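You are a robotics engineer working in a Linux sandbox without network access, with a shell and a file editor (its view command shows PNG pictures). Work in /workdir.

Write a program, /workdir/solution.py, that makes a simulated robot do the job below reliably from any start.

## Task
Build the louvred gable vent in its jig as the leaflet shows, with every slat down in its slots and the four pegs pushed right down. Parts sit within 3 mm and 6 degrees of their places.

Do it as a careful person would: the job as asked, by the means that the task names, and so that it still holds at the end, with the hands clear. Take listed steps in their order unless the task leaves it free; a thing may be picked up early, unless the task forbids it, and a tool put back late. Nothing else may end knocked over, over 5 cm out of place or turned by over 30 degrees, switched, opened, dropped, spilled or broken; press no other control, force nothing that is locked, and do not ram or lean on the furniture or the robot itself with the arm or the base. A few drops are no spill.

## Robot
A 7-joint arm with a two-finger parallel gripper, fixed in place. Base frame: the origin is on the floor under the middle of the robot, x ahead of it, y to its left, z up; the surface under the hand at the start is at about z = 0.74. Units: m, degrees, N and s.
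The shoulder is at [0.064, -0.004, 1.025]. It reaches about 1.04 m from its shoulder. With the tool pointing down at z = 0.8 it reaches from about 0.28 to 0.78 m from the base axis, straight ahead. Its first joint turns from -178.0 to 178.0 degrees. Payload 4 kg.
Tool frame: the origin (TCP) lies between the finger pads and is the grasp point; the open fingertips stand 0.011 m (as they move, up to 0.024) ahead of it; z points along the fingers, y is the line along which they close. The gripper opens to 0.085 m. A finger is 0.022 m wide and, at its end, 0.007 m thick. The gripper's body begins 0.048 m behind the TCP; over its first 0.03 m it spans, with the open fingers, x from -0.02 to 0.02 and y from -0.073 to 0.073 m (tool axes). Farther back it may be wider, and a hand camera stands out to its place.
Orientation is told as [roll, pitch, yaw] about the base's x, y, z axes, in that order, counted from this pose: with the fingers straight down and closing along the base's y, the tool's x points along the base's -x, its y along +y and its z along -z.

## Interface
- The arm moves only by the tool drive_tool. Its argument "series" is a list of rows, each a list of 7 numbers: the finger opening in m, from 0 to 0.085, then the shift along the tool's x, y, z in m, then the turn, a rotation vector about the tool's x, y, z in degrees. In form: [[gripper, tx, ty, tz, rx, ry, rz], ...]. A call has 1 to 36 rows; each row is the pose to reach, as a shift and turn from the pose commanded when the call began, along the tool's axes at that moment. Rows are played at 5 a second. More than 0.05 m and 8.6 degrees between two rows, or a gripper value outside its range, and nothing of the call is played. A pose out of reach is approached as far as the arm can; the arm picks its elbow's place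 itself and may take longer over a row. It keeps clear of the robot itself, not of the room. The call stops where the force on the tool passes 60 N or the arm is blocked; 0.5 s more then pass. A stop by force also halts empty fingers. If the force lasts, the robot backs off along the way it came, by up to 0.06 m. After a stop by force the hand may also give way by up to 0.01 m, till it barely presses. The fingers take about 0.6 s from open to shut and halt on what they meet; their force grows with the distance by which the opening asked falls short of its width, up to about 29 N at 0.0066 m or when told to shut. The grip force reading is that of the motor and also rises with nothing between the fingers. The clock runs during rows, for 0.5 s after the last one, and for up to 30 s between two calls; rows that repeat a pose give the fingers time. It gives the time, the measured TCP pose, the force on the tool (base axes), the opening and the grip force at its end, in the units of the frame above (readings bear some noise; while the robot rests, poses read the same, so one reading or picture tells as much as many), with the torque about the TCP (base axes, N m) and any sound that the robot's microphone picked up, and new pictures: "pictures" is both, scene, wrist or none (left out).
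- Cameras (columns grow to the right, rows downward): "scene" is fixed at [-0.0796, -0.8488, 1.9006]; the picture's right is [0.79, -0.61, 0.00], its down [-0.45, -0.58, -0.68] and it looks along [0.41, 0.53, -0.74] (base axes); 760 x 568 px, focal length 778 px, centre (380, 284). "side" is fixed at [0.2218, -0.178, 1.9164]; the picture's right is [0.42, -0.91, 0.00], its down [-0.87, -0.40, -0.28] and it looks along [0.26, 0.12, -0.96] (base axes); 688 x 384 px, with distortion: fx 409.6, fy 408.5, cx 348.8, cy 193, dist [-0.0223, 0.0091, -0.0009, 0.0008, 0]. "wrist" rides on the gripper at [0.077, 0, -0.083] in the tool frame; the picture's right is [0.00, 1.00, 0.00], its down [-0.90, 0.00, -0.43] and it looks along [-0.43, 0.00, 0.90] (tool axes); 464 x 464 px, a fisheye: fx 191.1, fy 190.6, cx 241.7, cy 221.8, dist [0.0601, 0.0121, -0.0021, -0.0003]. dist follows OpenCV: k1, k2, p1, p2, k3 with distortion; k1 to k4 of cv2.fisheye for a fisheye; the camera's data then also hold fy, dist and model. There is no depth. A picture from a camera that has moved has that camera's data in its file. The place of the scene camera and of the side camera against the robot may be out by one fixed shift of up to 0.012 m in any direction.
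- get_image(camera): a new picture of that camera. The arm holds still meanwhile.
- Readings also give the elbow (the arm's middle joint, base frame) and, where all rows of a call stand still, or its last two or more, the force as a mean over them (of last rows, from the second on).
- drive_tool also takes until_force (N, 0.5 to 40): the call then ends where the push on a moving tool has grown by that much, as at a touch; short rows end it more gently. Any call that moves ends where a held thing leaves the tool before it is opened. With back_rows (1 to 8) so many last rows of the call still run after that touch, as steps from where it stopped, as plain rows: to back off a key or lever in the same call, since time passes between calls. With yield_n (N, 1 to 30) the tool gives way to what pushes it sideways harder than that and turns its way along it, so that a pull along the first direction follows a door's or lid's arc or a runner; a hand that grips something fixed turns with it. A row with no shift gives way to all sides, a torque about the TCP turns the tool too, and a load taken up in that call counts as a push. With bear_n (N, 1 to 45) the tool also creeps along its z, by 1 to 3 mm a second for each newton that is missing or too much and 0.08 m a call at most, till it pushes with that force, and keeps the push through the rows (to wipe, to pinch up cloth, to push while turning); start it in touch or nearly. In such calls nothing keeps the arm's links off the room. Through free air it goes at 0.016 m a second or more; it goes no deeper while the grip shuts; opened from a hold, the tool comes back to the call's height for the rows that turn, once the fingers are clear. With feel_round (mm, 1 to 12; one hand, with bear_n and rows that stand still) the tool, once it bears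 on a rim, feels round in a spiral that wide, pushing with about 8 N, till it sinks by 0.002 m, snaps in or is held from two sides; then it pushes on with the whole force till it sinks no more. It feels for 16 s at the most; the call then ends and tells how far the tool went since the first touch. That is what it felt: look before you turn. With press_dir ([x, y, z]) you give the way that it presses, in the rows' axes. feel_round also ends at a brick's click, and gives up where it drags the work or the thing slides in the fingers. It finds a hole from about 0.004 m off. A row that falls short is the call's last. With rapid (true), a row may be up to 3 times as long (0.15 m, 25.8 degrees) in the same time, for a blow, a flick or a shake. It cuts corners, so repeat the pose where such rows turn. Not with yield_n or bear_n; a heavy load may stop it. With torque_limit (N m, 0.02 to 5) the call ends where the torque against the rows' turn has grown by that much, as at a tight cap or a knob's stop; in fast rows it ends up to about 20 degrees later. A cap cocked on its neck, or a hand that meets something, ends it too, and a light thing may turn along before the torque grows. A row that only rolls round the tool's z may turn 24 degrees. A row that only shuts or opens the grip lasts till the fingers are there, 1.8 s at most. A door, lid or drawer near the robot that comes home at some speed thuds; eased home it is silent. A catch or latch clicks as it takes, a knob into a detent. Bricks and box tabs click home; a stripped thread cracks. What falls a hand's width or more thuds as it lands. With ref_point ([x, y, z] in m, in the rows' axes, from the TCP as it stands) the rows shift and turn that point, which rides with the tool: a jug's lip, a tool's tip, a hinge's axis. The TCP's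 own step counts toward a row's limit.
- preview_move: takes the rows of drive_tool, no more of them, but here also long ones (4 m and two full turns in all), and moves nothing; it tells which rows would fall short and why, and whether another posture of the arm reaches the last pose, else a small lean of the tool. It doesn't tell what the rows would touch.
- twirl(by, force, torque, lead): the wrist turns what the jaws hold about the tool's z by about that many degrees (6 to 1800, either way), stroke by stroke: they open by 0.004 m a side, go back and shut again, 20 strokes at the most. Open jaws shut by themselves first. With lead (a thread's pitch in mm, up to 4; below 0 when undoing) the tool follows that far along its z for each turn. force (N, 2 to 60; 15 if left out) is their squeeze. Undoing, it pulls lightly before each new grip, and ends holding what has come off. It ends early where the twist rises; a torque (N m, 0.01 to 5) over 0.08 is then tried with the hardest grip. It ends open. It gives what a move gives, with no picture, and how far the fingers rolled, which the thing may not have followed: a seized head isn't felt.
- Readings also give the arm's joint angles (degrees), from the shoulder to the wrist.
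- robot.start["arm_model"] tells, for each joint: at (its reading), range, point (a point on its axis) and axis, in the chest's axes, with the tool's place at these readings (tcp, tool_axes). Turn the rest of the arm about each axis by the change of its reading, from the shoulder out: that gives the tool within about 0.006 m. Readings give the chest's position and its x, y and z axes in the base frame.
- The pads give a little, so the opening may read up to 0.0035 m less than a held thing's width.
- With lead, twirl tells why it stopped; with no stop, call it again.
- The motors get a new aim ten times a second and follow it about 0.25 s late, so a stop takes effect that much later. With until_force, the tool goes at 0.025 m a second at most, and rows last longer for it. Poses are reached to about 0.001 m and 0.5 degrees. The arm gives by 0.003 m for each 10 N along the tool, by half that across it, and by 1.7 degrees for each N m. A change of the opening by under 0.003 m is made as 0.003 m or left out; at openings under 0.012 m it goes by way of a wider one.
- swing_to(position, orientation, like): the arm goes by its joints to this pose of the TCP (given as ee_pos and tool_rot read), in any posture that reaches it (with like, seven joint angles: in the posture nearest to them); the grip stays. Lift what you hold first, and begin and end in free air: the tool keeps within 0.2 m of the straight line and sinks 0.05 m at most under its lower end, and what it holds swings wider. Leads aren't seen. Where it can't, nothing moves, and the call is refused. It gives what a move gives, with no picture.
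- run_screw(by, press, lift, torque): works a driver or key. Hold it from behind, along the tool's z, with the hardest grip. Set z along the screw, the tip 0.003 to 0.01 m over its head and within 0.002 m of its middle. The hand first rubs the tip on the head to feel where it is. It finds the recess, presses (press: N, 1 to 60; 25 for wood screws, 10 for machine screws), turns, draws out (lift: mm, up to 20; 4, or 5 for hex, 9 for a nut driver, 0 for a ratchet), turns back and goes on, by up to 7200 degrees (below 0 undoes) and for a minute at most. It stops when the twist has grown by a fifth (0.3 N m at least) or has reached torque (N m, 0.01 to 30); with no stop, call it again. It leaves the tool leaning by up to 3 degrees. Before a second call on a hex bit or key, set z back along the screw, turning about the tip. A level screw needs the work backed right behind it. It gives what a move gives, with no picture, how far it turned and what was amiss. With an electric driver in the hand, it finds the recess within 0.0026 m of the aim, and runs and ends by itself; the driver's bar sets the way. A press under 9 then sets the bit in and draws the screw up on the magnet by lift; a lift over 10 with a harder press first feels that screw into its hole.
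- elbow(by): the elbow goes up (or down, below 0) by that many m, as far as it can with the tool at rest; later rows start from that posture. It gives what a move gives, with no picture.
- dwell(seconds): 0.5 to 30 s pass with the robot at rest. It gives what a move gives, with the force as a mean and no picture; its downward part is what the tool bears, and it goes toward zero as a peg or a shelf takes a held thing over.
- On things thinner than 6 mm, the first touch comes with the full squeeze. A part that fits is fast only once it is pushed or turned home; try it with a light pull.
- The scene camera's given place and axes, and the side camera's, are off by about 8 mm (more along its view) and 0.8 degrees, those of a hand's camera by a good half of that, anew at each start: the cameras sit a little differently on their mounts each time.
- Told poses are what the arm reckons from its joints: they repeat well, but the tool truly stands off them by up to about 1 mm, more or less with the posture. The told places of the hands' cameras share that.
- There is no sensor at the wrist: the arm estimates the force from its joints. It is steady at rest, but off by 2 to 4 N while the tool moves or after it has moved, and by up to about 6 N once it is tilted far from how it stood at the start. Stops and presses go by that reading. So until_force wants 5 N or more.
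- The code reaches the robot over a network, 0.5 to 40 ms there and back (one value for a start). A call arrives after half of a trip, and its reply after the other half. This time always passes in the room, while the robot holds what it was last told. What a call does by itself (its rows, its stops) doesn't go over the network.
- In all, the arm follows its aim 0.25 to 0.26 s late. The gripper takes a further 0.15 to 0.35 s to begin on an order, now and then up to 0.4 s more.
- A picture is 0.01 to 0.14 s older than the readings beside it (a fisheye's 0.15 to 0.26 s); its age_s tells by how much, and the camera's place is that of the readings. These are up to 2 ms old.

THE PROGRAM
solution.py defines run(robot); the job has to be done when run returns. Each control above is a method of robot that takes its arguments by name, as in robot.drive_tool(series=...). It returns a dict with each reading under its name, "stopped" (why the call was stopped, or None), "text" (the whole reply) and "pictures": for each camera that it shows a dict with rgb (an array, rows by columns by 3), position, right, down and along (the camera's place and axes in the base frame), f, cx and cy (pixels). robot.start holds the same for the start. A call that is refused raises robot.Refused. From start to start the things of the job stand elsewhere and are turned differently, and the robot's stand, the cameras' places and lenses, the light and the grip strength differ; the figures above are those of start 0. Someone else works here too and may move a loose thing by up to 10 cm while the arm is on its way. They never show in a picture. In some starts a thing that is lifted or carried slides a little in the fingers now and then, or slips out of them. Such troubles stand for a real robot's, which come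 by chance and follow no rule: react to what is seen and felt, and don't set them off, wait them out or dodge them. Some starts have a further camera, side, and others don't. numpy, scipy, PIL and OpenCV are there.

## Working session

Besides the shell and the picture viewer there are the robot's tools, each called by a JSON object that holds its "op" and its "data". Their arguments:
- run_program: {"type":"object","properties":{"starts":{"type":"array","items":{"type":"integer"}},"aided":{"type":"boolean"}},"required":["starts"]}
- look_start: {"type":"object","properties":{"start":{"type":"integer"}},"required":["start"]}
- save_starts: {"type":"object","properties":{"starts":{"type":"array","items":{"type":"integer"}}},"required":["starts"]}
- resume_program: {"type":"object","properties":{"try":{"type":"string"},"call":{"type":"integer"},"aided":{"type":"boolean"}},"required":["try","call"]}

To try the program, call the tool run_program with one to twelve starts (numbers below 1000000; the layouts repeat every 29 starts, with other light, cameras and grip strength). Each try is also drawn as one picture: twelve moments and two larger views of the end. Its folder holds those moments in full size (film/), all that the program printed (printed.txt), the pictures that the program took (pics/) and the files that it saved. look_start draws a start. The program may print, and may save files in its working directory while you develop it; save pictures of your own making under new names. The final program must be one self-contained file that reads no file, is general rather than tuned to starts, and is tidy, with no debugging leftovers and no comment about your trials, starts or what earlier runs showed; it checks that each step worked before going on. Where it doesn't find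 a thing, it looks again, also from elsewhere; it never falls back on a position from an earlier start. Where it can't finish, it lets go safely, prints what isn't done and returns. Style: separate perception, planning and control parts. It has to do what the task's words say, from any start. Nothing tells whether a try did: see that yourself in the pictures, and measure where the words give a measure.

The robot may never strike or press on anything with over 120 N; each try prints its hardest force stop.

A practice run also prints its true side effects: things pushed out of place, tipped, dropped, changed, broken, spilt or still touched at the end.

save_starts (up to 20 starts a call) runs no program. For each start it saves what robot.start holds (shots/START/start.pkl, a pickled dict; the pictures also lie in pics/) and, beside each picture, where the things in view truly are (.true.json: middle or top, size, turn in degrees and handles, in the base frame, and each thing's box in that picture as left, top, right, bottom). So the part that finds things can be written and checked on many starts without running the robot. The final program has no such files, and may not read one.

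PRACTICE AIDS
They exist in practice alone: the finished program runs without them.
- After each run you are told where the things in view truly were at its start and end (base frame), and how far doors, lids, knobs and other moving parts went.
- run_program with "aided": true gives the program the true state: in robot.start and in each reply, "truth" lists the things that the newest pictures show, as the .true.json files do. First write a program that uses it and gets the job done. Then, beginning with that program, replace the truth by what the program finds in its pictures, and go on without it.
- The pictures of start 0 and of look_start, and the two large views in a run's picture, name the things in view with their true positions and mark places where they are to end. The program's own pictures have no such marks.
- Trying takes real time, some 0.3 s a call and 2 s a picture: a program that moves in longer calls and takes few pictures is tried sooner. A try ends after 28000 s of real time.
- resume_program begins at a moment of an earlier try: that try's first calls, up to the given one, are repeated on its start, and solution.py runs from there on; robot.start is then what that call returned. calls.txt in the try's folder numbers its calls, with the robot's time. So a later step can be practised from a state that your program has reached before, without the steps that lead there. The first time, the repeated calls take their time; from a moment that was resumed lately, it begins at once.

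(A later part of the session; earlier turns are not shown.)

```bash
cd /workdir/src; wc -l *.py; cat 00_head.py 10_models.py
```

```text
  103 00_head.py
  325 10_models.py
  393 20_perception.py
  335 25_finding.py
  112 30_planning.py
  280 35_plans.py
   83 40_control.py
  281 50_job.py
 1912 total
"""Builds the louvred gable vent in its jig.

The file has five parts: geometry helpers, models of the kit, perception (edge fits in pictures of
the wrist camera), planning (kinematics, clearances, grasps), and control (arm moves and the job).
Lengths are in metres and angles in degrees, except in the part drawings, which are in millimetres.
"""
import collections
import contextlib
import copy
import functools
import itertools

import cv2
import numpy as np
from scipy.spatial import cKDTree
from scipy.spatial.transform import Rotation

# ----------------------------------------------------------------------------------------------
# Geometry
# ----------------------------------------------------------------------------------------------

MM = 0.001
X, Y, Z = np.eye(3)
TOOL_DOWN = np.diag([-1.0, 1.0, -1.0, 1.0])


def shift(x=0.0, y=0.0, z=0.0):
    """The 4x4 pose of a pure shift."""
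    pose = np.eye(4)
    pose[:3, 3] = x, y, z
    return pose


def turn(vector):
    """The 4x4 pose of a pure turn, given as a rotation vector in degrees."""
    pose = np.eye(4)
    angle = float(np.linalg.norm(vector))
    if angle > 1e-9:
        x, y, z = np.asarray(vector) / angle
        cross = np.array([[0, -z, y], [z, 0, -x], [-y, x, 0]])
        angle = np.radians(angle)
        pose[:3, :3] += np.sin(angle) * cross + (1 - np.cos(angle)) * cross @ cross
    return pose


def turn_about(vector, pivot):
    return shift(*pivot) @ turn(vector) @ shift(*-np.asarray(pivot))


def inverse(pose):
    result = np.eye(4)
    result[:3, :3] = pose[:3, :3].T
    result[:3, 3] = -pose[:3, :3].T @ pose[:3, 3]
    return result


def apply(pose, points):
    return np.asarray(points) @ pose[:3, :3].T + pose[:3, 3]


def rotation_vector(pose):
    return Rotation.from_matrix(pose[:3, :3]).as_rotvec(degrees=True)


def angle_between(first, second):
    return float(np.linalg.norm(rotation_vector(inverse(first) @ second)))


def distance_between(first, second):
    return float(np.linalg.norm(first[:3, 3] - second[:3, 3]))


def blend(first, second, share):
    """The pose that lies the given share of the way from the first to the second."""
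    step = inverse(first) @ second
    return first @ shift(*step[:3, 3] * share) @ turn(rotation_vector(step) * share)


def unit(vectors):
    return vectors / np.maximum(np.linalg.norm(vectors, axis=-1, keepdims=True), 1e-12)


def heading(vector):
    return float(np.degrees(np.arctan2(vector[1], vector[0])))


def pose_from_axes(position, x_axis, y_axis, z_axis):
    pose = shift(*position)
    pose[:3, :3] = Rotation.from_matrix(np.column_stack([x_axis, y_axis, z_axis])).as_matrix()
    return pose


def tool_pose(reading):
    """The pose of the tool in a reading of the robot."""
    pose = shift(*reading["ee_pos"])
    pose[:3, :3] = Rotation.from_euler("xyz", reading["tool_rot"], degrees=True).as_matrix()
    return pose @ TOOL_DOWN


def tool_angles(pose):
    return Rotation.from_matrix((pose @ TOOL_DOWN)[:3, :3]).as_euler("xyz", degrees=True)


# ----------------------------------------------------------------------------------------------
# Models of the kit and of the hand
# ----------------------------------------------------------------------------------------------

TABLE_Z = 0.74
BOARD = 12.0            # thickness of the jig's board
JAMB_Y, RAIL_X = 77.0, 140.0    # places of jambs and rails, from the middle of the jig
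SLOT_XS = -5.25 + 38.0 * (np.arange(6) - 2.5)     # where the slots cross a jamb's half height
SLOT_UP = unit(X + Z)   # the way out of a slot
HOLE = 6.4              # radius of the peg holes

# Spreads of what is known before a fit: shifts (m) and turns (degrees) along the parent's axes.
LYING = (0.02, 0.02, 0.0001, 0.01, 0.01, 10)
LEANING = (0.01, 0.01, 0.01, 10, 10, 10)
IN_RACK = (0.003, 0.003, 0.0002, 0.1, 0.1, 2)
IN_HOLE = (0.003, 0.003, 0.0002, 1, 1, 1)
SEATED = (0.0004, 0.0004, 0.00005, 0.01, 0.01, 0.15)
RELEASED = (0.002, 0.002, 0.002, 1, 1, 1)
MOUNTED = (0.01, 0.01, 0.01, 0.7, 0.7, 0.7)
PINCHED = (0.0003, 0.0001, 0.0001, 0.1, 0.1, 0.1)
SLIDDEN = (0.005, 0.0002, 0.005, 0.3, 5, 0.15)


def prism_edges(outline, axis, low, high):
    """Edges (start, end, normal, other normal) of an outline drawn out along an axis."""
    def point(corner, height):
        return np.roll([height, corner[0], corner[1]], axis).astype(float)

    corners = np.array(outline, float)
    following = np.roll(corners, -1, axis=0)
    if np.sum(corners[:, 0] * following[:, 1] - corners[:, 1] * following[:, 0]) < 0:
        return prism_edges(outline[::-1], axis, low, high)
    normals = [unit(point((dy, -dx), 0)) for dx, dy in following - corners]
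    along, edges = np.eye(3)[axis], []
    for k, (start, end) in enumerate(zip(corners, following)):
        edges += [(point(start, low), point(end, low), normals[k], -along),
                  (point(start, high), point(end, high), normals[k], along),
                  (point(start, low), point(start, high), normals[k], normals[k - 1])]
    return edges


def box_edges(low, high):
    outline = [(low[0], low[1]), (high[0], low[1]), (high[0], high[1]), (low[0], high[1])]
    return prism_edges(outline, 2, low[2], high[2])


def rim_edges(centre, radius, face, solid=False):
    """Short edges round a hole in a face, or round the end of a solid rod."""
    edges = []
    for angle in np.radians(np.arange(0, 360, 22.5)):
        out = np.cos(angle) * X + np.sin(angle) * Y
        middle, step = np.add(centre, radius * out), 0.1 * np.cross(Z, out)
        edges.append((middle - step, middle + step, face, out if solid else face))
    return edges


def both_ends(low, high):
    """A box and its mirror image in x."""
    return [(low, high), ((-high[0], low[1], low[2]), (-low[0], high[1], high[2]))]


def box_frame(low, high):
    """Points along the twelve edges of a box."""
    steps = [np.linspace(a, b, 2 + int((b - a) / 0.012)) for a, b in zip(low, high)]
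    grid = np.array(list(itertools.product(*steps)))
    return grid[np.sum((grid == low) | (grid == high), axis=1) >= 2]


def box_pieces(low, high):
    """The corners of the short pieces into which a box is cut to draw it through a fisheye."""
    cuts = [np.linspace(a, b, 2 + int((b - a) / 0.06)) for a, b in zip(low, high)]
    spans = itertools.product(*(zip(cut, cut[1:]) for cut in cuts))
    return [list(itertools.product(*span)) for span in spans]


class Shape:
    """A rigid thing as sampled edges, which pictures show, and boxes, which hide and collide."""

    def __init__(self, name, edges, boxes, spacing=3.0, lathe=(), colour="wood"):
        self.name, self.colour = name, colour
        self.lathe = np.array(lathe) * MM       # heights and radii, if it is round about z
        self.boxes = np.array(boxes, float) * MM
        self.low, self.high = self.boxes[:, 0].min(axis=0), self.boxes[:, 1].max(axis=0)
        self.size = self.high - self.low
        self.corners = np.array(list(itertools.product(*zip(self.low, self.high))))
        rows = []
        for number, (start, end, normal, other) in enumerate(edges):
            length = np.linalg.norm(end - start)
            count = max(1, int((length - 3) / spacing))
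            for place in np.linspace(2.5, length - 2.5, count) if count > 1 else [length / 2]:
                tangent = (end - start) / length
                rows.append([*(start + place * tangent) * MM, *tangent, *normal, *other, number])
        self.samples = np.array(rows).reshape(-1, 13)
        self.shell = np.vstack([box_frame(low, high) for low, high in self.boxes] + [self.boxes.mean(axis=1)])
        self.pieces = np.vstack([box_pieces(low, high) for low, high in self.boxes])

    def samples_from(self, eye):
        """Rows of point, tangent, two face normals and edge number, as seen from a point."""
        if not len(self.lathe):
            return self.samples
        front, rows = unit(eye * [1, 1, 0]), [self.samples]
        heights = np.arange(self.low[2] + 0.0015, self.high[2] - 0.003, 0.003)
        radii = np.interp(heights, *self.lathe.T)
        lean = min(0.9, radii.max() / max(np.linalg.norm(eye[:2]), 1e-6))
        for side in (-1, 1):
            out = side * np.sqrt(1 - lean ** 2) * np.cross(Z, front) + lean * front
            rows += [[*(radius * out + height * Z), *Z, *front, *front, 100 + side]
                     for height, radius in zip(heights, radii)]
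        return np.vstack(rows)

    def marks(self):
        """A few dozen of the samples, spread evenly over the places and directions of the edges."""
        keys, chosen = np.hstack([self.samples[:, :3], 0.02 * np.abs(self.samples[:, 3:6])]), [0]
        while len(chosen) < 48:
            chosen.append(int(cKDTree(keys[chosen]).query(keys)[0].argmax()))
        return self.samples[chosen]

    def marks_from(self, eyes, ups):
        """Points, tangents and weights of a few edges, for many eyes and upward directions at once."""
        if not len(self.lathe):
            points, faces = self.marks[:, :3], self.marks[:, 6:12].reshape(-1, 2, 3)
            facing = np.einsum("nki,kfi->nkf", unit(eyes[:, None] - points), faces).max(axis=2) > 0.1
            on_top = np.einsum("ni,kfi->nkf", ups, faces).max(axis=2) > 0.5
            return points, self.marks[:, 3:6], facing * np.where(on_top, 1, 0.4)
        front = unit(eyes * [1, 1, 0])[:, None]
        aside, heights = np.cross(Z, front), np.linspace(self.low[2], self.high[2], 7)[:, None]
        radii = np.interp(heights, *self.lathe.T)
        ends = heights[::6] * Z - np.sign(heights[::6] * eyes[:, None, 2:]) * radii[::6] * front
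        points = np.hstack([heights * Z + radii * aside, heights * Z - radii * aside, ends])
        return points, np.hstack([np.tile(Z, (len(eyes), 14, 1)), aside, aside]), np.repeat([2, 4], [14, 2])


def jamb_shape(name, side):
    """A jamb, notches up, with its slots in the face that looks along side * y."""
    outline = [(-25, -164), (-25, 164), (25, 164), (25, 152.35), (0, 152.35), (0, 127.65),
               (25, 127.65), (25, -127.65), (0, -127.65), (0, -152.35), (25, -152.35), (25, -164)]
    edges = [edge for edge in prism_edges(outline, 1, -12, 12)
             if not np.allclose((edge[0] + edge[1]) / 2, (0, 12 * side, 25))]
    face, across, last = side * Y, np.cross(Y, SLOT_UP), -127.65
    for x in SLOT_XS:
        lip, middle = x + 16.3, np.array([x, 12 * side, 0])
        edges += [(np.array([last, 12 * side, 25]), np.array([lip, 12 * side, 25]), Z, face),
                  (np.array([lip, 4 * side, 25]), np.array([lip, 12 * side, 25]), Z, across),
                  (np.array([lip, 4 * side, 25]), np.array([lip + 15, 4 * side, 25]), Z, face)]
        for wall in (-4.25 * across, 4.25 * across):
            edges.append((middle + wall - 25 * SLOT_UP, middle + wall + 20 * SLOT_UP, face, face))
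        last = lip + 18
    for x in (-RAIL_X, RAIL_X):
        edges += rim_edges((x, 0, 0), HOLE - 0.2, Z) + rim_edges((x, 0, -25), HOLE - 0.2, -Z)
    boxes = [((-164, -12, -25), (164, 12, 0)), ((-127.65, -12, -25), (127.65, 12, 25))]
    return Shape(name, edges, boxes + both_ends((152.35, -12, -25), (164, 12, 25)), colour="red")


def rail_shape():
    outline = [(25, -100.6), (25, 100.6), (-25, 100.6), (-25, 89.5), (0.5, 89.5), (0.5, 64.3),
               (-25, 64.3), (-25, -64.3), (0.5, -64.3), (0.5, -89.5), (-25, -89.5), (-25, -100.6)]
    edges = prism_edges(outline, 1, -11.92, 11.92)
    for x in (-JAMB_Y, JAMB_Y):
        edges += rim_edges((x, 0, 25), HOLE + 0.1, Z) + rim_edges((x, 0, 0.5), HOLE + 0.1, -Z)
    boxes = [((-100.6, -12, 0.5), (100.6, 12, 25)), ((-64.3, -12, -25), (64.3, 12, 25))]
    return Shape("rail", edges, boxes + both_ends((89.5, -12, -25), (100.6, 12, 25)))


def strip_shape():
    edges = box_edges((-157.8, -15.85, -7.5), (157.8, 15.85, 7.5))
    for x, side in itertools.product((-RAIL_X, RAIL_X), (-1, 1)):
        edges += rim_edges((x, 0, 7.5 * side), HOLE + 0.1, side * Z)
    return Shape("cover strip", edges, [((-158, -16, -7.5), (158, 16, 7.5))])


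def slat_shape():
    outline = [(-27.6, -69), (-27.6, 69), (-24.6, 71.7), (24.6, 71.7), (27.6, 69), (27.6, -69),
               (24.6, -71.7), (-24.6, -71.7)]
    boxes = [((-69, -4, -28), (69, 4, 28)), ((-72, -4, -25), (72, 4, 25))]
    return Shape("slat", prism_edges(outline, 1, -3.7, 3.7), boxes)


def peg_shape():
    """A peg with its pointed end down."""
    edges = rim_edges((0, 0, 42.2), 5.3, Z, solid=True) + rim_edges((0, 0, -42.5), 3, -Z, solid=True)
    boxes = [((-4.2, -4.2, -37), (4.2, 4.2, 42.5)), ((-6, -0.5, -31), (6, 0.5, 41)),
             ((-0.5, -6, -31), (0.5, 6, 41)), ((-2.1, -2.1, -42.5), (2.1, 2.1, -37))]
    return Shape("peg", edges, boxes, lathe=[(-42.5, 3), (-31, 6), (42.5, 6)])


def block_shape(name, size, spacing=3.0):
    half = np.array(size) / 2
    return Shape(name, box_edges(-half, half), [(-half, half)], spacing)


def jig_shape():
    """The board with its four pockets; the origin is on the table under its middle."""
    board = ((-181.7, -105.8, 0), (181.7, 105.8, BOARD))
    edges, boxes = [edge for edge in box_edges(*board) if edge[0][2] + edge[1][2] > BOARD], [board]
    top = BOARD + 13.7
    for y in (-JAMB_Y, JAMB_Y):
        outline = [(153.2, y - 24.8), (179.8, y - 24.8), (179.8, y + 24.8), (153.2, y + 24.8),
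                   (153.2, y + 12.65), (164.65, y + 12.65), (164.65, y - 12.65), (153.2, y - 12.65)]
        for end in (-1, 1):
            pocket = prism_edges([(end * a, b) for a, b in outline], 2, BOARD, top)
            edges += [edge for edge in pocket if edge[0][2] + edge[1][2] > 2 * BOARD]
        boxes += (both_ends((153.2, y - 24.8, BOARD), (179.8, y - 12.65, top))
                  + both_ends((153.2, y + 12.65, BOARD), (179.8, y + 24.8, top))
                  + both_ends((164.65, y - 24.8, BOARD), (179.8, y + 24.8, top)))
    return Shape("jig", edges, boxes)


def fingertip(opening):
    """How far the fingertips stand ahead of the TCP."""
    return float(np.sqrt(0.0572 ** 2 - (opening / 2 - 0.005) ** 2) - 0.0335)


def hand_boxes(opening):
    """Boxes that hold the fingers, the gripper's body and the wrist, in the tool frame."""
    half, tip = opening / 2 / MM, fingertip(opening) / MM
    finger = [((-11.5, half, tip - 14), (11.5, half + 7.5, tip)),
              ((-11.5, half, tip - 39), (11.5, half + 14, tip - 14)),
              ((-16, half + 1, tip - 46), (16, half + 25, tip - 36)),
              ((-20, half * 0.75, -62), (20, half + 33, tip - 44))]
    mirrored = [((low[0], -high[1], low[2]), (high[0], -low[1], high[2])) for low, high in finger]
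    body = [((-20, -66 - half / 6, -95), (20, 66 + half / 6, -54)),
            ((-38, -43, -150), (38, 43, -64)), ((-48, -48, -340), (48, 48, -150))]
    return finger + mirrored + body


@functools.lru_cache(maxsize=None)
def hand_shape(opening):
    camera = [((55, -25, -125), (102, 25, -72)), ((35, -48, -210), (100, 48, -125))]
    return Shape("hand", [], hand_boxes(opening) + camera)


CAMERA_MOUNT = pose_from_axes((0.07633, -0.0003, -0.08384), Y, (-0.9025, 0, -0.4307),
                              (-0.4307, 0, 0.9025))

JIG, RAIL, STRIP, SLAT, PEG = jig_shape(), rail_shape(), strip_shape(), slat_shape(), peg_shape()
BACK_JAMB, FRONT_JAMB = jamb_shape("back jamb", -1), jamb_shape("front jamb", 1)
PARTS = FRONT_JAMB, SLAT, RAIL, STRIP, PEG
SMALL = SLAT, PEG       # parts that the camera can't place well while they are in the hand
PEG_BLOCK = block_shape("peg block", (148, 40, 32))
SLAT_RACK = block_shape("slat rack", (90, 214, 26))
LEAFLET = block_shape("leaflet", (420, 297, 1), spacing=12.0)
LEAFLET_LEAN = shift(z=0.004) @ turn(58 * X) @ shift(y=0.1485)     # from the middle of its foot
BACK_SEAT = shift(0, JAMB_Y * MM, (BOARD + 25) * MM)


class Body:
    """A thing at a pose: in the base frame, or in the tool frame while it is held."""

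    def __init__(self, shape, pose, freedom=LYING, held=False):
        self.shape, self.pose, self.freedom, self.held = shape, pose, freedom, held
        self.holder = None      # the rack or block in which it stands
        self.astray = False     # whether it has been dropped, or left short of its seat
        self.lost_at = None     # its pose when it went missing

    @property
    def centre(self):
        return self.pose[:3, 3]

    @property
    def footing(self):
        """The frame on the table under it."""
        return on_table(*self.centre[:2], heading(self.pose[:3, 0]))

    @property
    def lowest(self):
        return float(apply(self.pose, self.shape.shell)[:, 2].min())

    @property
    def highest(self):
        return float(apply(self.pose, self.shape.shell)[:, 2].max())


def resting(shape, attitude=np.eye(4), x=0.0, y=0.0, z=0.0, freedom=LYING):
    """A body on a level surface, at a place given in millimetres."""
    return Body(shape, shift(x * MM, y * MM, z * MM - Body(shape, attitude).lowest) @ attitude, freedom)


def placed(group, frame):
    return [Body(body.shape, frame @ body.pose, body.freedom) for body in group]


def on_table(x, y, angle):
    return shift(x, y, TABLE_Z) @ turn(angle * Z)


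def distances_to_boxes(points, boxes):
    outside = np.maximum(boxes[:, None, 0] - points, points - boxes[:, None, 1])
    return np.linalg.norm(np.maximum(outside, 0), axis=2) + np.minimum(outside.max(axis=2), 0)


def gap(first, second, enough):
    """The distance between two bodies, told no higher than what is enough."""
    least = enough
    for one, other in ((first, second), (second, first)):
        points = apply(inverse(other.pose) @ one.pose, one.shape.shell)
        near = ((points > other.shape.low - enough) & (points < other.shape.high + enough)).all(axis=1)
        if near.any():
            least = min(least, distances_to_boxes(points[near], other.shape.boxes).min())
    return float(least)


def clearance(body, obstacles, enough=0.05):
    """The least distance from a body to the obstacles."""
    corners = apply(body.pose, body.shape.corners)
    low, high = corners.min(axis=0) - enough, corners.max(axis=0) + enough
    least = enough
    for other in obstacles:
        corners = apply(other.pose, other.shape.corners)
        if (corners.min(axis=0) < high).all() and (corners.max(axis=0) > low).all():
            least = min(least, gap(body, other, enough))
    return least


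UPRIGHT, ABOUT, ON_SIDE, ON_END = np.eye(4), turn(180 * Z), turn(90 * X), turn(-90 * Y)
HALF_TURNS = [UPRIGHT, ABOUT, turn(180 * X), turn(180 * Y)]

# The kit as it is laid out: groups of bodies, each with the one that rests on the table first.
JIG_GROUP = [Body(JIG, np.eye(4)), Body(BACK_JAMB, BACK_SEAT)]
KIT = [[resting(FRONT_JAMB)],
       [resting(SLAT_RACK)] + [resting(SLAT, y=y, z=8, freedom=IN_RACK) for y in range(-90, 91, 36)],
       [resting(PEG_BLOCK)] + [resting(PEG, x=x, z=8, freedom=IN_HOLE) for x in range(-54, 55, 36)],
       [resting(STRIP)], [resting(RAIL)], [resting(STRIP)], [resting(RAIL)]]
```

```bash
cd /workdir/src; cat 40_control.py 50_job.py
```

```text
# ----------------------------------------------------------------------------------------------
# Control
# ----------------------------------------------------------------------------------------------

class Trouble(Exception):
    """A step didn't work out."""


class Slipped(Trouble):
    """The held part has left the fingers."""


class Arm:
    """Moves the tool through poses in the base frame, and takes pictures."""

    def __init__(self, robot):
        self.robot, self.kinematics, self.eye = robot, Kinematics(robot.start), Eye()
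        self.reading = robot.start
        self.aim = self.pose        # the commanded pose, from which rows count
        self.grip = min(WIDE, self.reading["opening"])
        self.holding = 0.0          # the width of what is held

    @property
    def pose(self):
        return tool_pose(self.reading)

    @property
    def opening(self):
        return self.reading["opening"]

    def play(self, poses, touching=False, **options):
        """Plays poses as rows of one call; tells whether all of them were reached."""
        start, length = self.aim, distance_between(self.aim, poses[-1])
        steps = [inverse(start) @ pose for pose in poses]
        rows = [[float(v) for v in (self.grip, *step[:3, 3], *rotation_vector(step))] for step in steps]
        self.reading = self.robot.drive_tool(series=rows, **options)
        miss = (poses[-1] - self.pose)[:3, 3]
        arrived = not self.reading["stopped"] and (touching or np.linalg.norm(miss) < 0.004 + length / 50)
        if not arrived:
            way = [blend(a, b, share) for a, b in zip([start] + poses, poses) for share in np.linspace(0, 1, 11)]
            nearest = min(way, key=lambda pose: distance_between(pose, self.pose))
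            self.aim = nearest if distance_between(nearest, self.pose) < 0.003 else self.pose
        elif touching or length < 0.001:
            self.aim = poses[-1]
        else:       # after a short move a miss is mostly scatter, after a long one it is drift
            self.aim = shift(*miss * 0.6 / (1 + (length / 0.08) ** 2)) @ self.pose
        if self.opening < self.holding - 0.0035:
            self.holding = 0.0
            raise Slipped("it slipped out of the fingers")
        return arrived

    def follow(self, poses, step=0.035, swing=7.0, **options):
        """Goes through poses in straight lines, at most a step and a swing in each row."""
        rows, last = [], self.aim
        for pose in poses:
            count = 1 + int(max(distance_between(last, pose) / step, angle_between(last, pose) / swing))
            rows += [blend(last, pose, (k + 1) / count) for k in range(count)]
            last = pose
        while rows:
            part = list(itertools.takewhile(lambda pose: angle_between(self.aim, pose) < 150, rows[:36]))
            rows = rows[len(part):]
            if not self.play(part, **options):
                return False
        return True

    def swing(self, pose):
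        """Goes to a pose by the joints, into the posture with the elbow up."""
        self.reading = self.robot.swing_to(position=[float(v) for v in pose[:3, 3]],
                                           orientation=[float(v) for v in tool_angles(pose)],
                                           like=[float(v) for v in self.kinematics.joints(pose)])
        self.aim = self.pose

        if abs(opening - self.grip) > 0.001:
            self.grip, self.holding = opening, 0.0
            self.play([self.aim] * 3)

    def look(self):
        """A view from where the arm stands, once it is at rest."""
        self.play([self.aim], pictures="wrist")
        return View(self.reading["pictures"]["wrist"], self.opening, self.eye)


class Scout:
    """Takes the hand over the table, and keeps the bench up to date from what its camera sees."""

    # Places of the camera in the jig's frame: (x, y, z, bearing) for the jig, (x, y) for the kit.
    JIG_SPOTS = ((0.1, -0.03, 0.27, 0), (0, -0.06, 0.3, 90), (-0.1, -0.03, 0.27, 180),
                 (-0.13, 0, 0.21, 165), (0, 0.03, 0.21, 90), (0.13, 0, 0.21, 15))
    KIT_SPOTS = (((0.3, -0.1), (0.55, -0.05), (0.33, 0.08), (0, -0.2), (-0.3, -0.12), (-0.3, 0.08), (-0.5, 0.03)),
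                 ((-0.5, -0.15), (-0.4, 0), (-0.15, -0.2), (0.15, -0.2), (0.42, 0), (0.5, -0.2), (0.55, 0.1)))

    def __init__(self, arm, bench):
        self.arm, self.bench = arm, bench
        self.fresh = []     # bodies that the last look around has borne out

    def travel(self, goal, load=None):
        arm = self.arm
        poses = route(arm.kinematics, arm.aim, goal, arm.opening, load, self.bench.bodies())
        if poses is None:
            raise Trouble("there is no free way for the arm")
        if not arm.follow(poses):
            raise Trouble("the arm was stopped on its way")

    def view_from(self, position, bearing=None):
        """A list with the view from about a position; empty if the arm can't get there."""
        pose = plan_view(self.arm.kinematics, np.asarray(position), bearing)
        if pose is None or clearance(hand_at(pose, WIDE), self.bench.bodies()) < 0.02:
            return []
        self.travel(pose)
        self.arm.set_grip(WIDE)
        return [self.arm.look()]

    def survey_jig(self):
        """Looks round the arm till it finds the jig; gives the views taken."""
        arm, views = self.arm, []
        axis = arm.kinematics.shoulder * [1, 1, 0]
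        for azimuth in (25, -25, 75, -75, 125, -125, -50, 0, 50):
            position = axis + apply(turn(azimuth * Z), (0.56, 0, TABLE_Z + 0.43))
            if not views:
                arm.swing(viewpoint(position, azimuth))
            views += self.view_from(position)
            arm.eye.balance(views)
            frame = find_jig(views[-2:], axis + apply(turn(azimuth * Z), 0.3 * X), 0.75) if len(views) > 1 else None
            if frame is not None:
                close = [view for *spot, bearing in self.JIG_SPOTS
                         for view in self.view_from(apply(frame, spot), heading(frame[:3, 0]) + bearing)]
                if self.bench.find_jig(views, close, frame, arm.eye):
                    return views + close
        raise Trouble("the jig is not to be seen")

    def survey_kit(self, views):
        """Looks all over the table for what is missing."""
        jig = self.bench.jig
        for spots in self.KIT_SPOTS:
            views = views + [view for spot in spots for view in self.view_from(apply(jig.pose, (*spot, 0.3)))]
            if self.bench.search(views, jig.centre, 0.8):
                break

    def look_around(self, middle):
        """Checks the things about a place, and looks for any that have gone."""
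        views = [view for x, y in ((0.08, 0), (0, 0.08), (-0.08, 0), (0, -0.08))
                 for view in self.view_from((middle[0] + x, middle[1] + y, TABLE_Z + 0.24))]
        self.bench.review(views, middle)
        if not self.bench.search(views, middle, 0.35):
            self.survey_kit(views)
        self.fresh = self.bench.near(middle)

    def confirm(self, views, body):
        if not self.bench.confirm(views, body) and body not in self.fresh:
            raise Trouble("it is not where it was")

    def inspect(self, part, bearing=None):
        """Makes sure from above that a part, or its holder, still is in its place; gives the views."""
        views = self.view_from((*part.centre[:2], part.highest + 0.17), bearing)
        self.confirm(views, part.holder or part)
        return views


class Builder:
    """Surveys the table, then takes the parts one by one and seats them."""

    def __init__(self, robot):
        self.arm, self.bench = Arm(robot), Bench()
        self.scout, self.kinematics = Scout(self.arm, self.bench), self.arm.kinematics
        self.held = self.origin = self.grasp = None     # the part in the hand, as it lay, and how it is held
        self.doubt = None                               # a place about which things may have moved
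        self.step = "finding the kit"

    def build(self):
        self.scout.survey_kit(self.scout.survey_jig())
        for seat in seats(self.bench):
            self.step = seat.label
            self.install(seat)

    def install(self, seat):
        """Brings a part into a seat; after a trouble it takes stock and tries again."""
        reason, self.scout.fresh = "no part can be taken for it", []
        for _ in range(7):
            try:
                self.take_stock()
                choice = plan_choice(self.kinematics, self.bench, seat)
                if choice is None:
                    self.make_way(seat)
                    continue
                self.take(*choice, seat)
                self.put(seat, self.grasp.seated, self.grasp.short)
                return self.check(seat)
            except Trouble as trouble:
                reason = str(trouble)
        raise Trouble(reason)

    def take_stock(self):
        """Empties the hand, and finds out where things are after a trouble."""
        if self.held and self.arm.holding:
            self.park(Parking(self.origin))
        if self.held:
            self.doubt = (self.arm.pose @ self.held.pose)[:3, 3]
            self.bench.stray(self.origin, False)
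            self.held = None
        if self.doubt is not None:
            self.scout.look_around(self.doubt)
            self.doubt = None

    def make_way(self, seat):
        """Draws a part into reach, or moves another out of its way, or else has the table searched."""
        bench = self.bench
        for part in bench.parts(seat.shape):
            poses = plan_rake(self.kinematics, part, seat, bench.bodies(part))
            if poses:
                return self.rake(part, *poses)
        clearing = plan_clearing(self.kinematics, bench, seat)
        if clearing:
            self.take(*clearing)
            self.park(clearing[-1], self.grasp.seated)
        else:
            self.doubt = (bench.parts(seat.shape) + [bench.jig])[0].centre

    def rake(self, part, start, end):
        arm = self.arm
        self.doubt, before = part.centre, part.centre.copy()
        self.scout.inspect(part)
        start, end = (shift(*part.centre - before) @ pose for pose in (start, end))
        self.scout.travel(raised(start, 0.04))
        if arm.follow([start], step=0.005, until_force=8):
            self.doubt = part.centre + (end - start)[:3, 3] / 2
            arm.follow([end], step=0.005, until_force=15)
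        arm.follow([raised(blend(arm.aim, start, 0.05), 0.03)], step=0.01)

    def take(self, part, grasp, seat):
        """Takes a part and lifts it off."""
        arm, bench, hold = self.arm, self.bench, grasp.hold

        def grip_pose():
            return part.pose @ grasp.taken @ hold.pose

        self.doubt = part.centre
        views = self.scout.inspect(part, heading(grip_pose()[:3, 0]))
        away = way_out(grip_pose(), Z)
        arm.set_grip(grasp.opening)
        self.scout.travel(shift(*0.04 * away) @ grip_pose())
        self.scout.confirm(views + [arm.look()], part)
        arm.follow([shift(*0.03 * away) @ grip_pose(), grip_pose()], step=0.005, until_force=8)
        if distance_between(arm.pose, grip_pose()) < 0.003:
            arm.set_grip(0.0)
        if not -0.004 < arm.opening - hold.width < 0.002:
            arm.set_grip(grasp.opening)
            arm.follow([shift(*0.04 * away) @ arm.aim], step=0.01)
            raise Trouble("the fingers missed it")
        view = arm.look()
        bench.pick(part)
        part.pose = part.pose @ grasp.taken
        self.held, self.origin, self.grasp, self.doubt = in_hand(view, part, hold.pose, bench.bodies()), part, grasp, None
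        arm.holding = arm.opening
        lift = (seat.travel + 0.01) * seat.up if distance_between(part.pose, seat.pose) < 0.03 else 0.03 * Z
        if not arm.follow([shift(*lift) @ arm.aim], step=0.01, until_force=20):
            raise Trouble("it is stuck")

    def aim(self, seat, spin):
        """Looks at the held part and its seat; gives the told tool pose that puts it there."""
        view = self.arm.look()
        if self.held.shape not in SMALL:
            locate_held(view, self.held, self.bench.bodies())
        self.bench.sight(view, self.held, PINCHED)
        return seat.pose @ spin @ inverse(self.held.pose) @ inverse(view.slack)

    def put(self, seat, spin, short):
        """Puts the held part in a seat, lets go, and draws the hand off."""
        arm = self.arm
        goal = seat.pose @ spin @ inverse(self.held.pose)
        self.scout.travel(seat.backed_out(goal, seat.travel + 0.025), self.held)
        goal = self.aim(seat, spin)
        for _ in range(4):
            arm.follow([seat.backed_out(goal, seat.travel + (0.016 if seat.shape in SMALL else 0.008))], step=0.01)
            goal = self.aim(seat, spin)
            try:
                if self.insert(seat, goal, short) < seat.secure:
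                    break
            except Slipped:     # it may have dropped into its seat; the check will tell
                break
        else:
            arm.follow([seat.backed_out(goal, seat.travel + 0.025)], step=0.01)
            raise Trouble("it doesn't go in")
        arm.set_grip(self.grasp.hold.width + RELEASE)
        self.held = None
        arm.follow([shift(*0.04 * way_out(arm.aim, seat.up)) @ arm.aim], step=0.01)

    def park(self, parking, spin=UPRIGHT):
        self.put(parking, spin, 0.0)
        self.bench.loose.append(parking.body)

    def insert(self, seat, goal, short):
        """Works the held part in, as far as it goes or till it is short by some way; tells how far out it is."""
        arm = self.arm

        def height():
            return float((arm.pose - goal)[:3, 3] @ seat.up)

        def work_in(start):
            arm.play(wiggle(seat, goal, start, start - 0.004), touching=True)
            return height() < start - 0.0015

        for lip in seat.lips:
            if height() > lip - 0.002:
                free = arm.follow([seat.backed_out(goal, lip - 0.001)], step=0.003, until_force=8, touching=True)
                if not work_in((lip if free else height()) - 0.001):
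                    return height()
        for _ in range(3):
            arm.follow([seat.backed_out(goal, short or -0.012)], step=0.0025, until_force=10, touching=True)
            if height() < max(short + 0.002, min(seat.secure, 0.016)) or not work_in(height() - 0.001):
                break
        return height()

    def press(self, seat):
        """Pushes a part home with the shut fingertips; tells how far it then stands out."""
        arm = self.arm
        top = plan_press(self.kinematics, seat, self.bench.bodies(), arm.aim)
        if top is None:
            raise Trouble("it can't be pushed home")
        arm.set_grip(0.0)
        self.scout.travel(seat.backed_out(top, seat.secure + 0.005))
        for force in (22 if seat.shape is PEG else 10, 35):
            arm.follow([seat.backed_out(top, -0.015)], step=0.002, until_force=force, touching=True)
            height = float((arm.pose - top)[:3, 3] @ seat.up)
            arm.follow([seat.backed_out(top, max(height, 0) + 0.02)], step=0.01)
            if height < 0.002:
                break
        return height

    def check(self, seat):
        """Makes sure that the part just put in is home: by touch if it is small, else by sight."""
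        part = Body(seat.shape, seat.pose, LEANING)
        if seat.shape in SMALL:
            part.pose = seat.backed_out(seat.pose, self.press(seat))
            there = (part.pose - seat.pose)[:3, 3] @ seat.up > -0.004
        else:
            there = self.bench.sight(self.arm.look(), part, RELEASED) > 0.6
        if there and distance_between(part.pose, seat.pose) < 0.0025 and angle_between(part.pose, seat.pose) < 1.5:
            self.bench.seated.append(Body(seat.shape, seat.pose))
            return
        self.doubt = part.centre
        self.bench.stray(part, there)
        raise Trouble("it doesn't sit in its place")

    def stand_clear(self):
        """Puts back whatever is in the hand, and lifts the hand off the work."""
        arm = self.arm
        with contextlib.suppress(Trouble):
            if arm.holding:
                self.park(Parking(self.origin))
        with contextlib.suppress(Trouble):
            if arm.holding:
                arm.follow([raised(arm.aim, TABLE_Z - arm.aim[2, 3])], step=0.005, until_force=8, touching=True)
                arm.set_grip(self.grasp.hold.width + RELEASE)
        arm.follow([raised(arm.aim, 0.1)])


def run(robot):
    builder = Builder(robot)
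    try:
        builder.build()
    except (Trouble, robot.Refused) as trouble:
        print(f"Not done: {builder.step} and all steps after it, because {trouble}.")
    builder.stand_clear()
```

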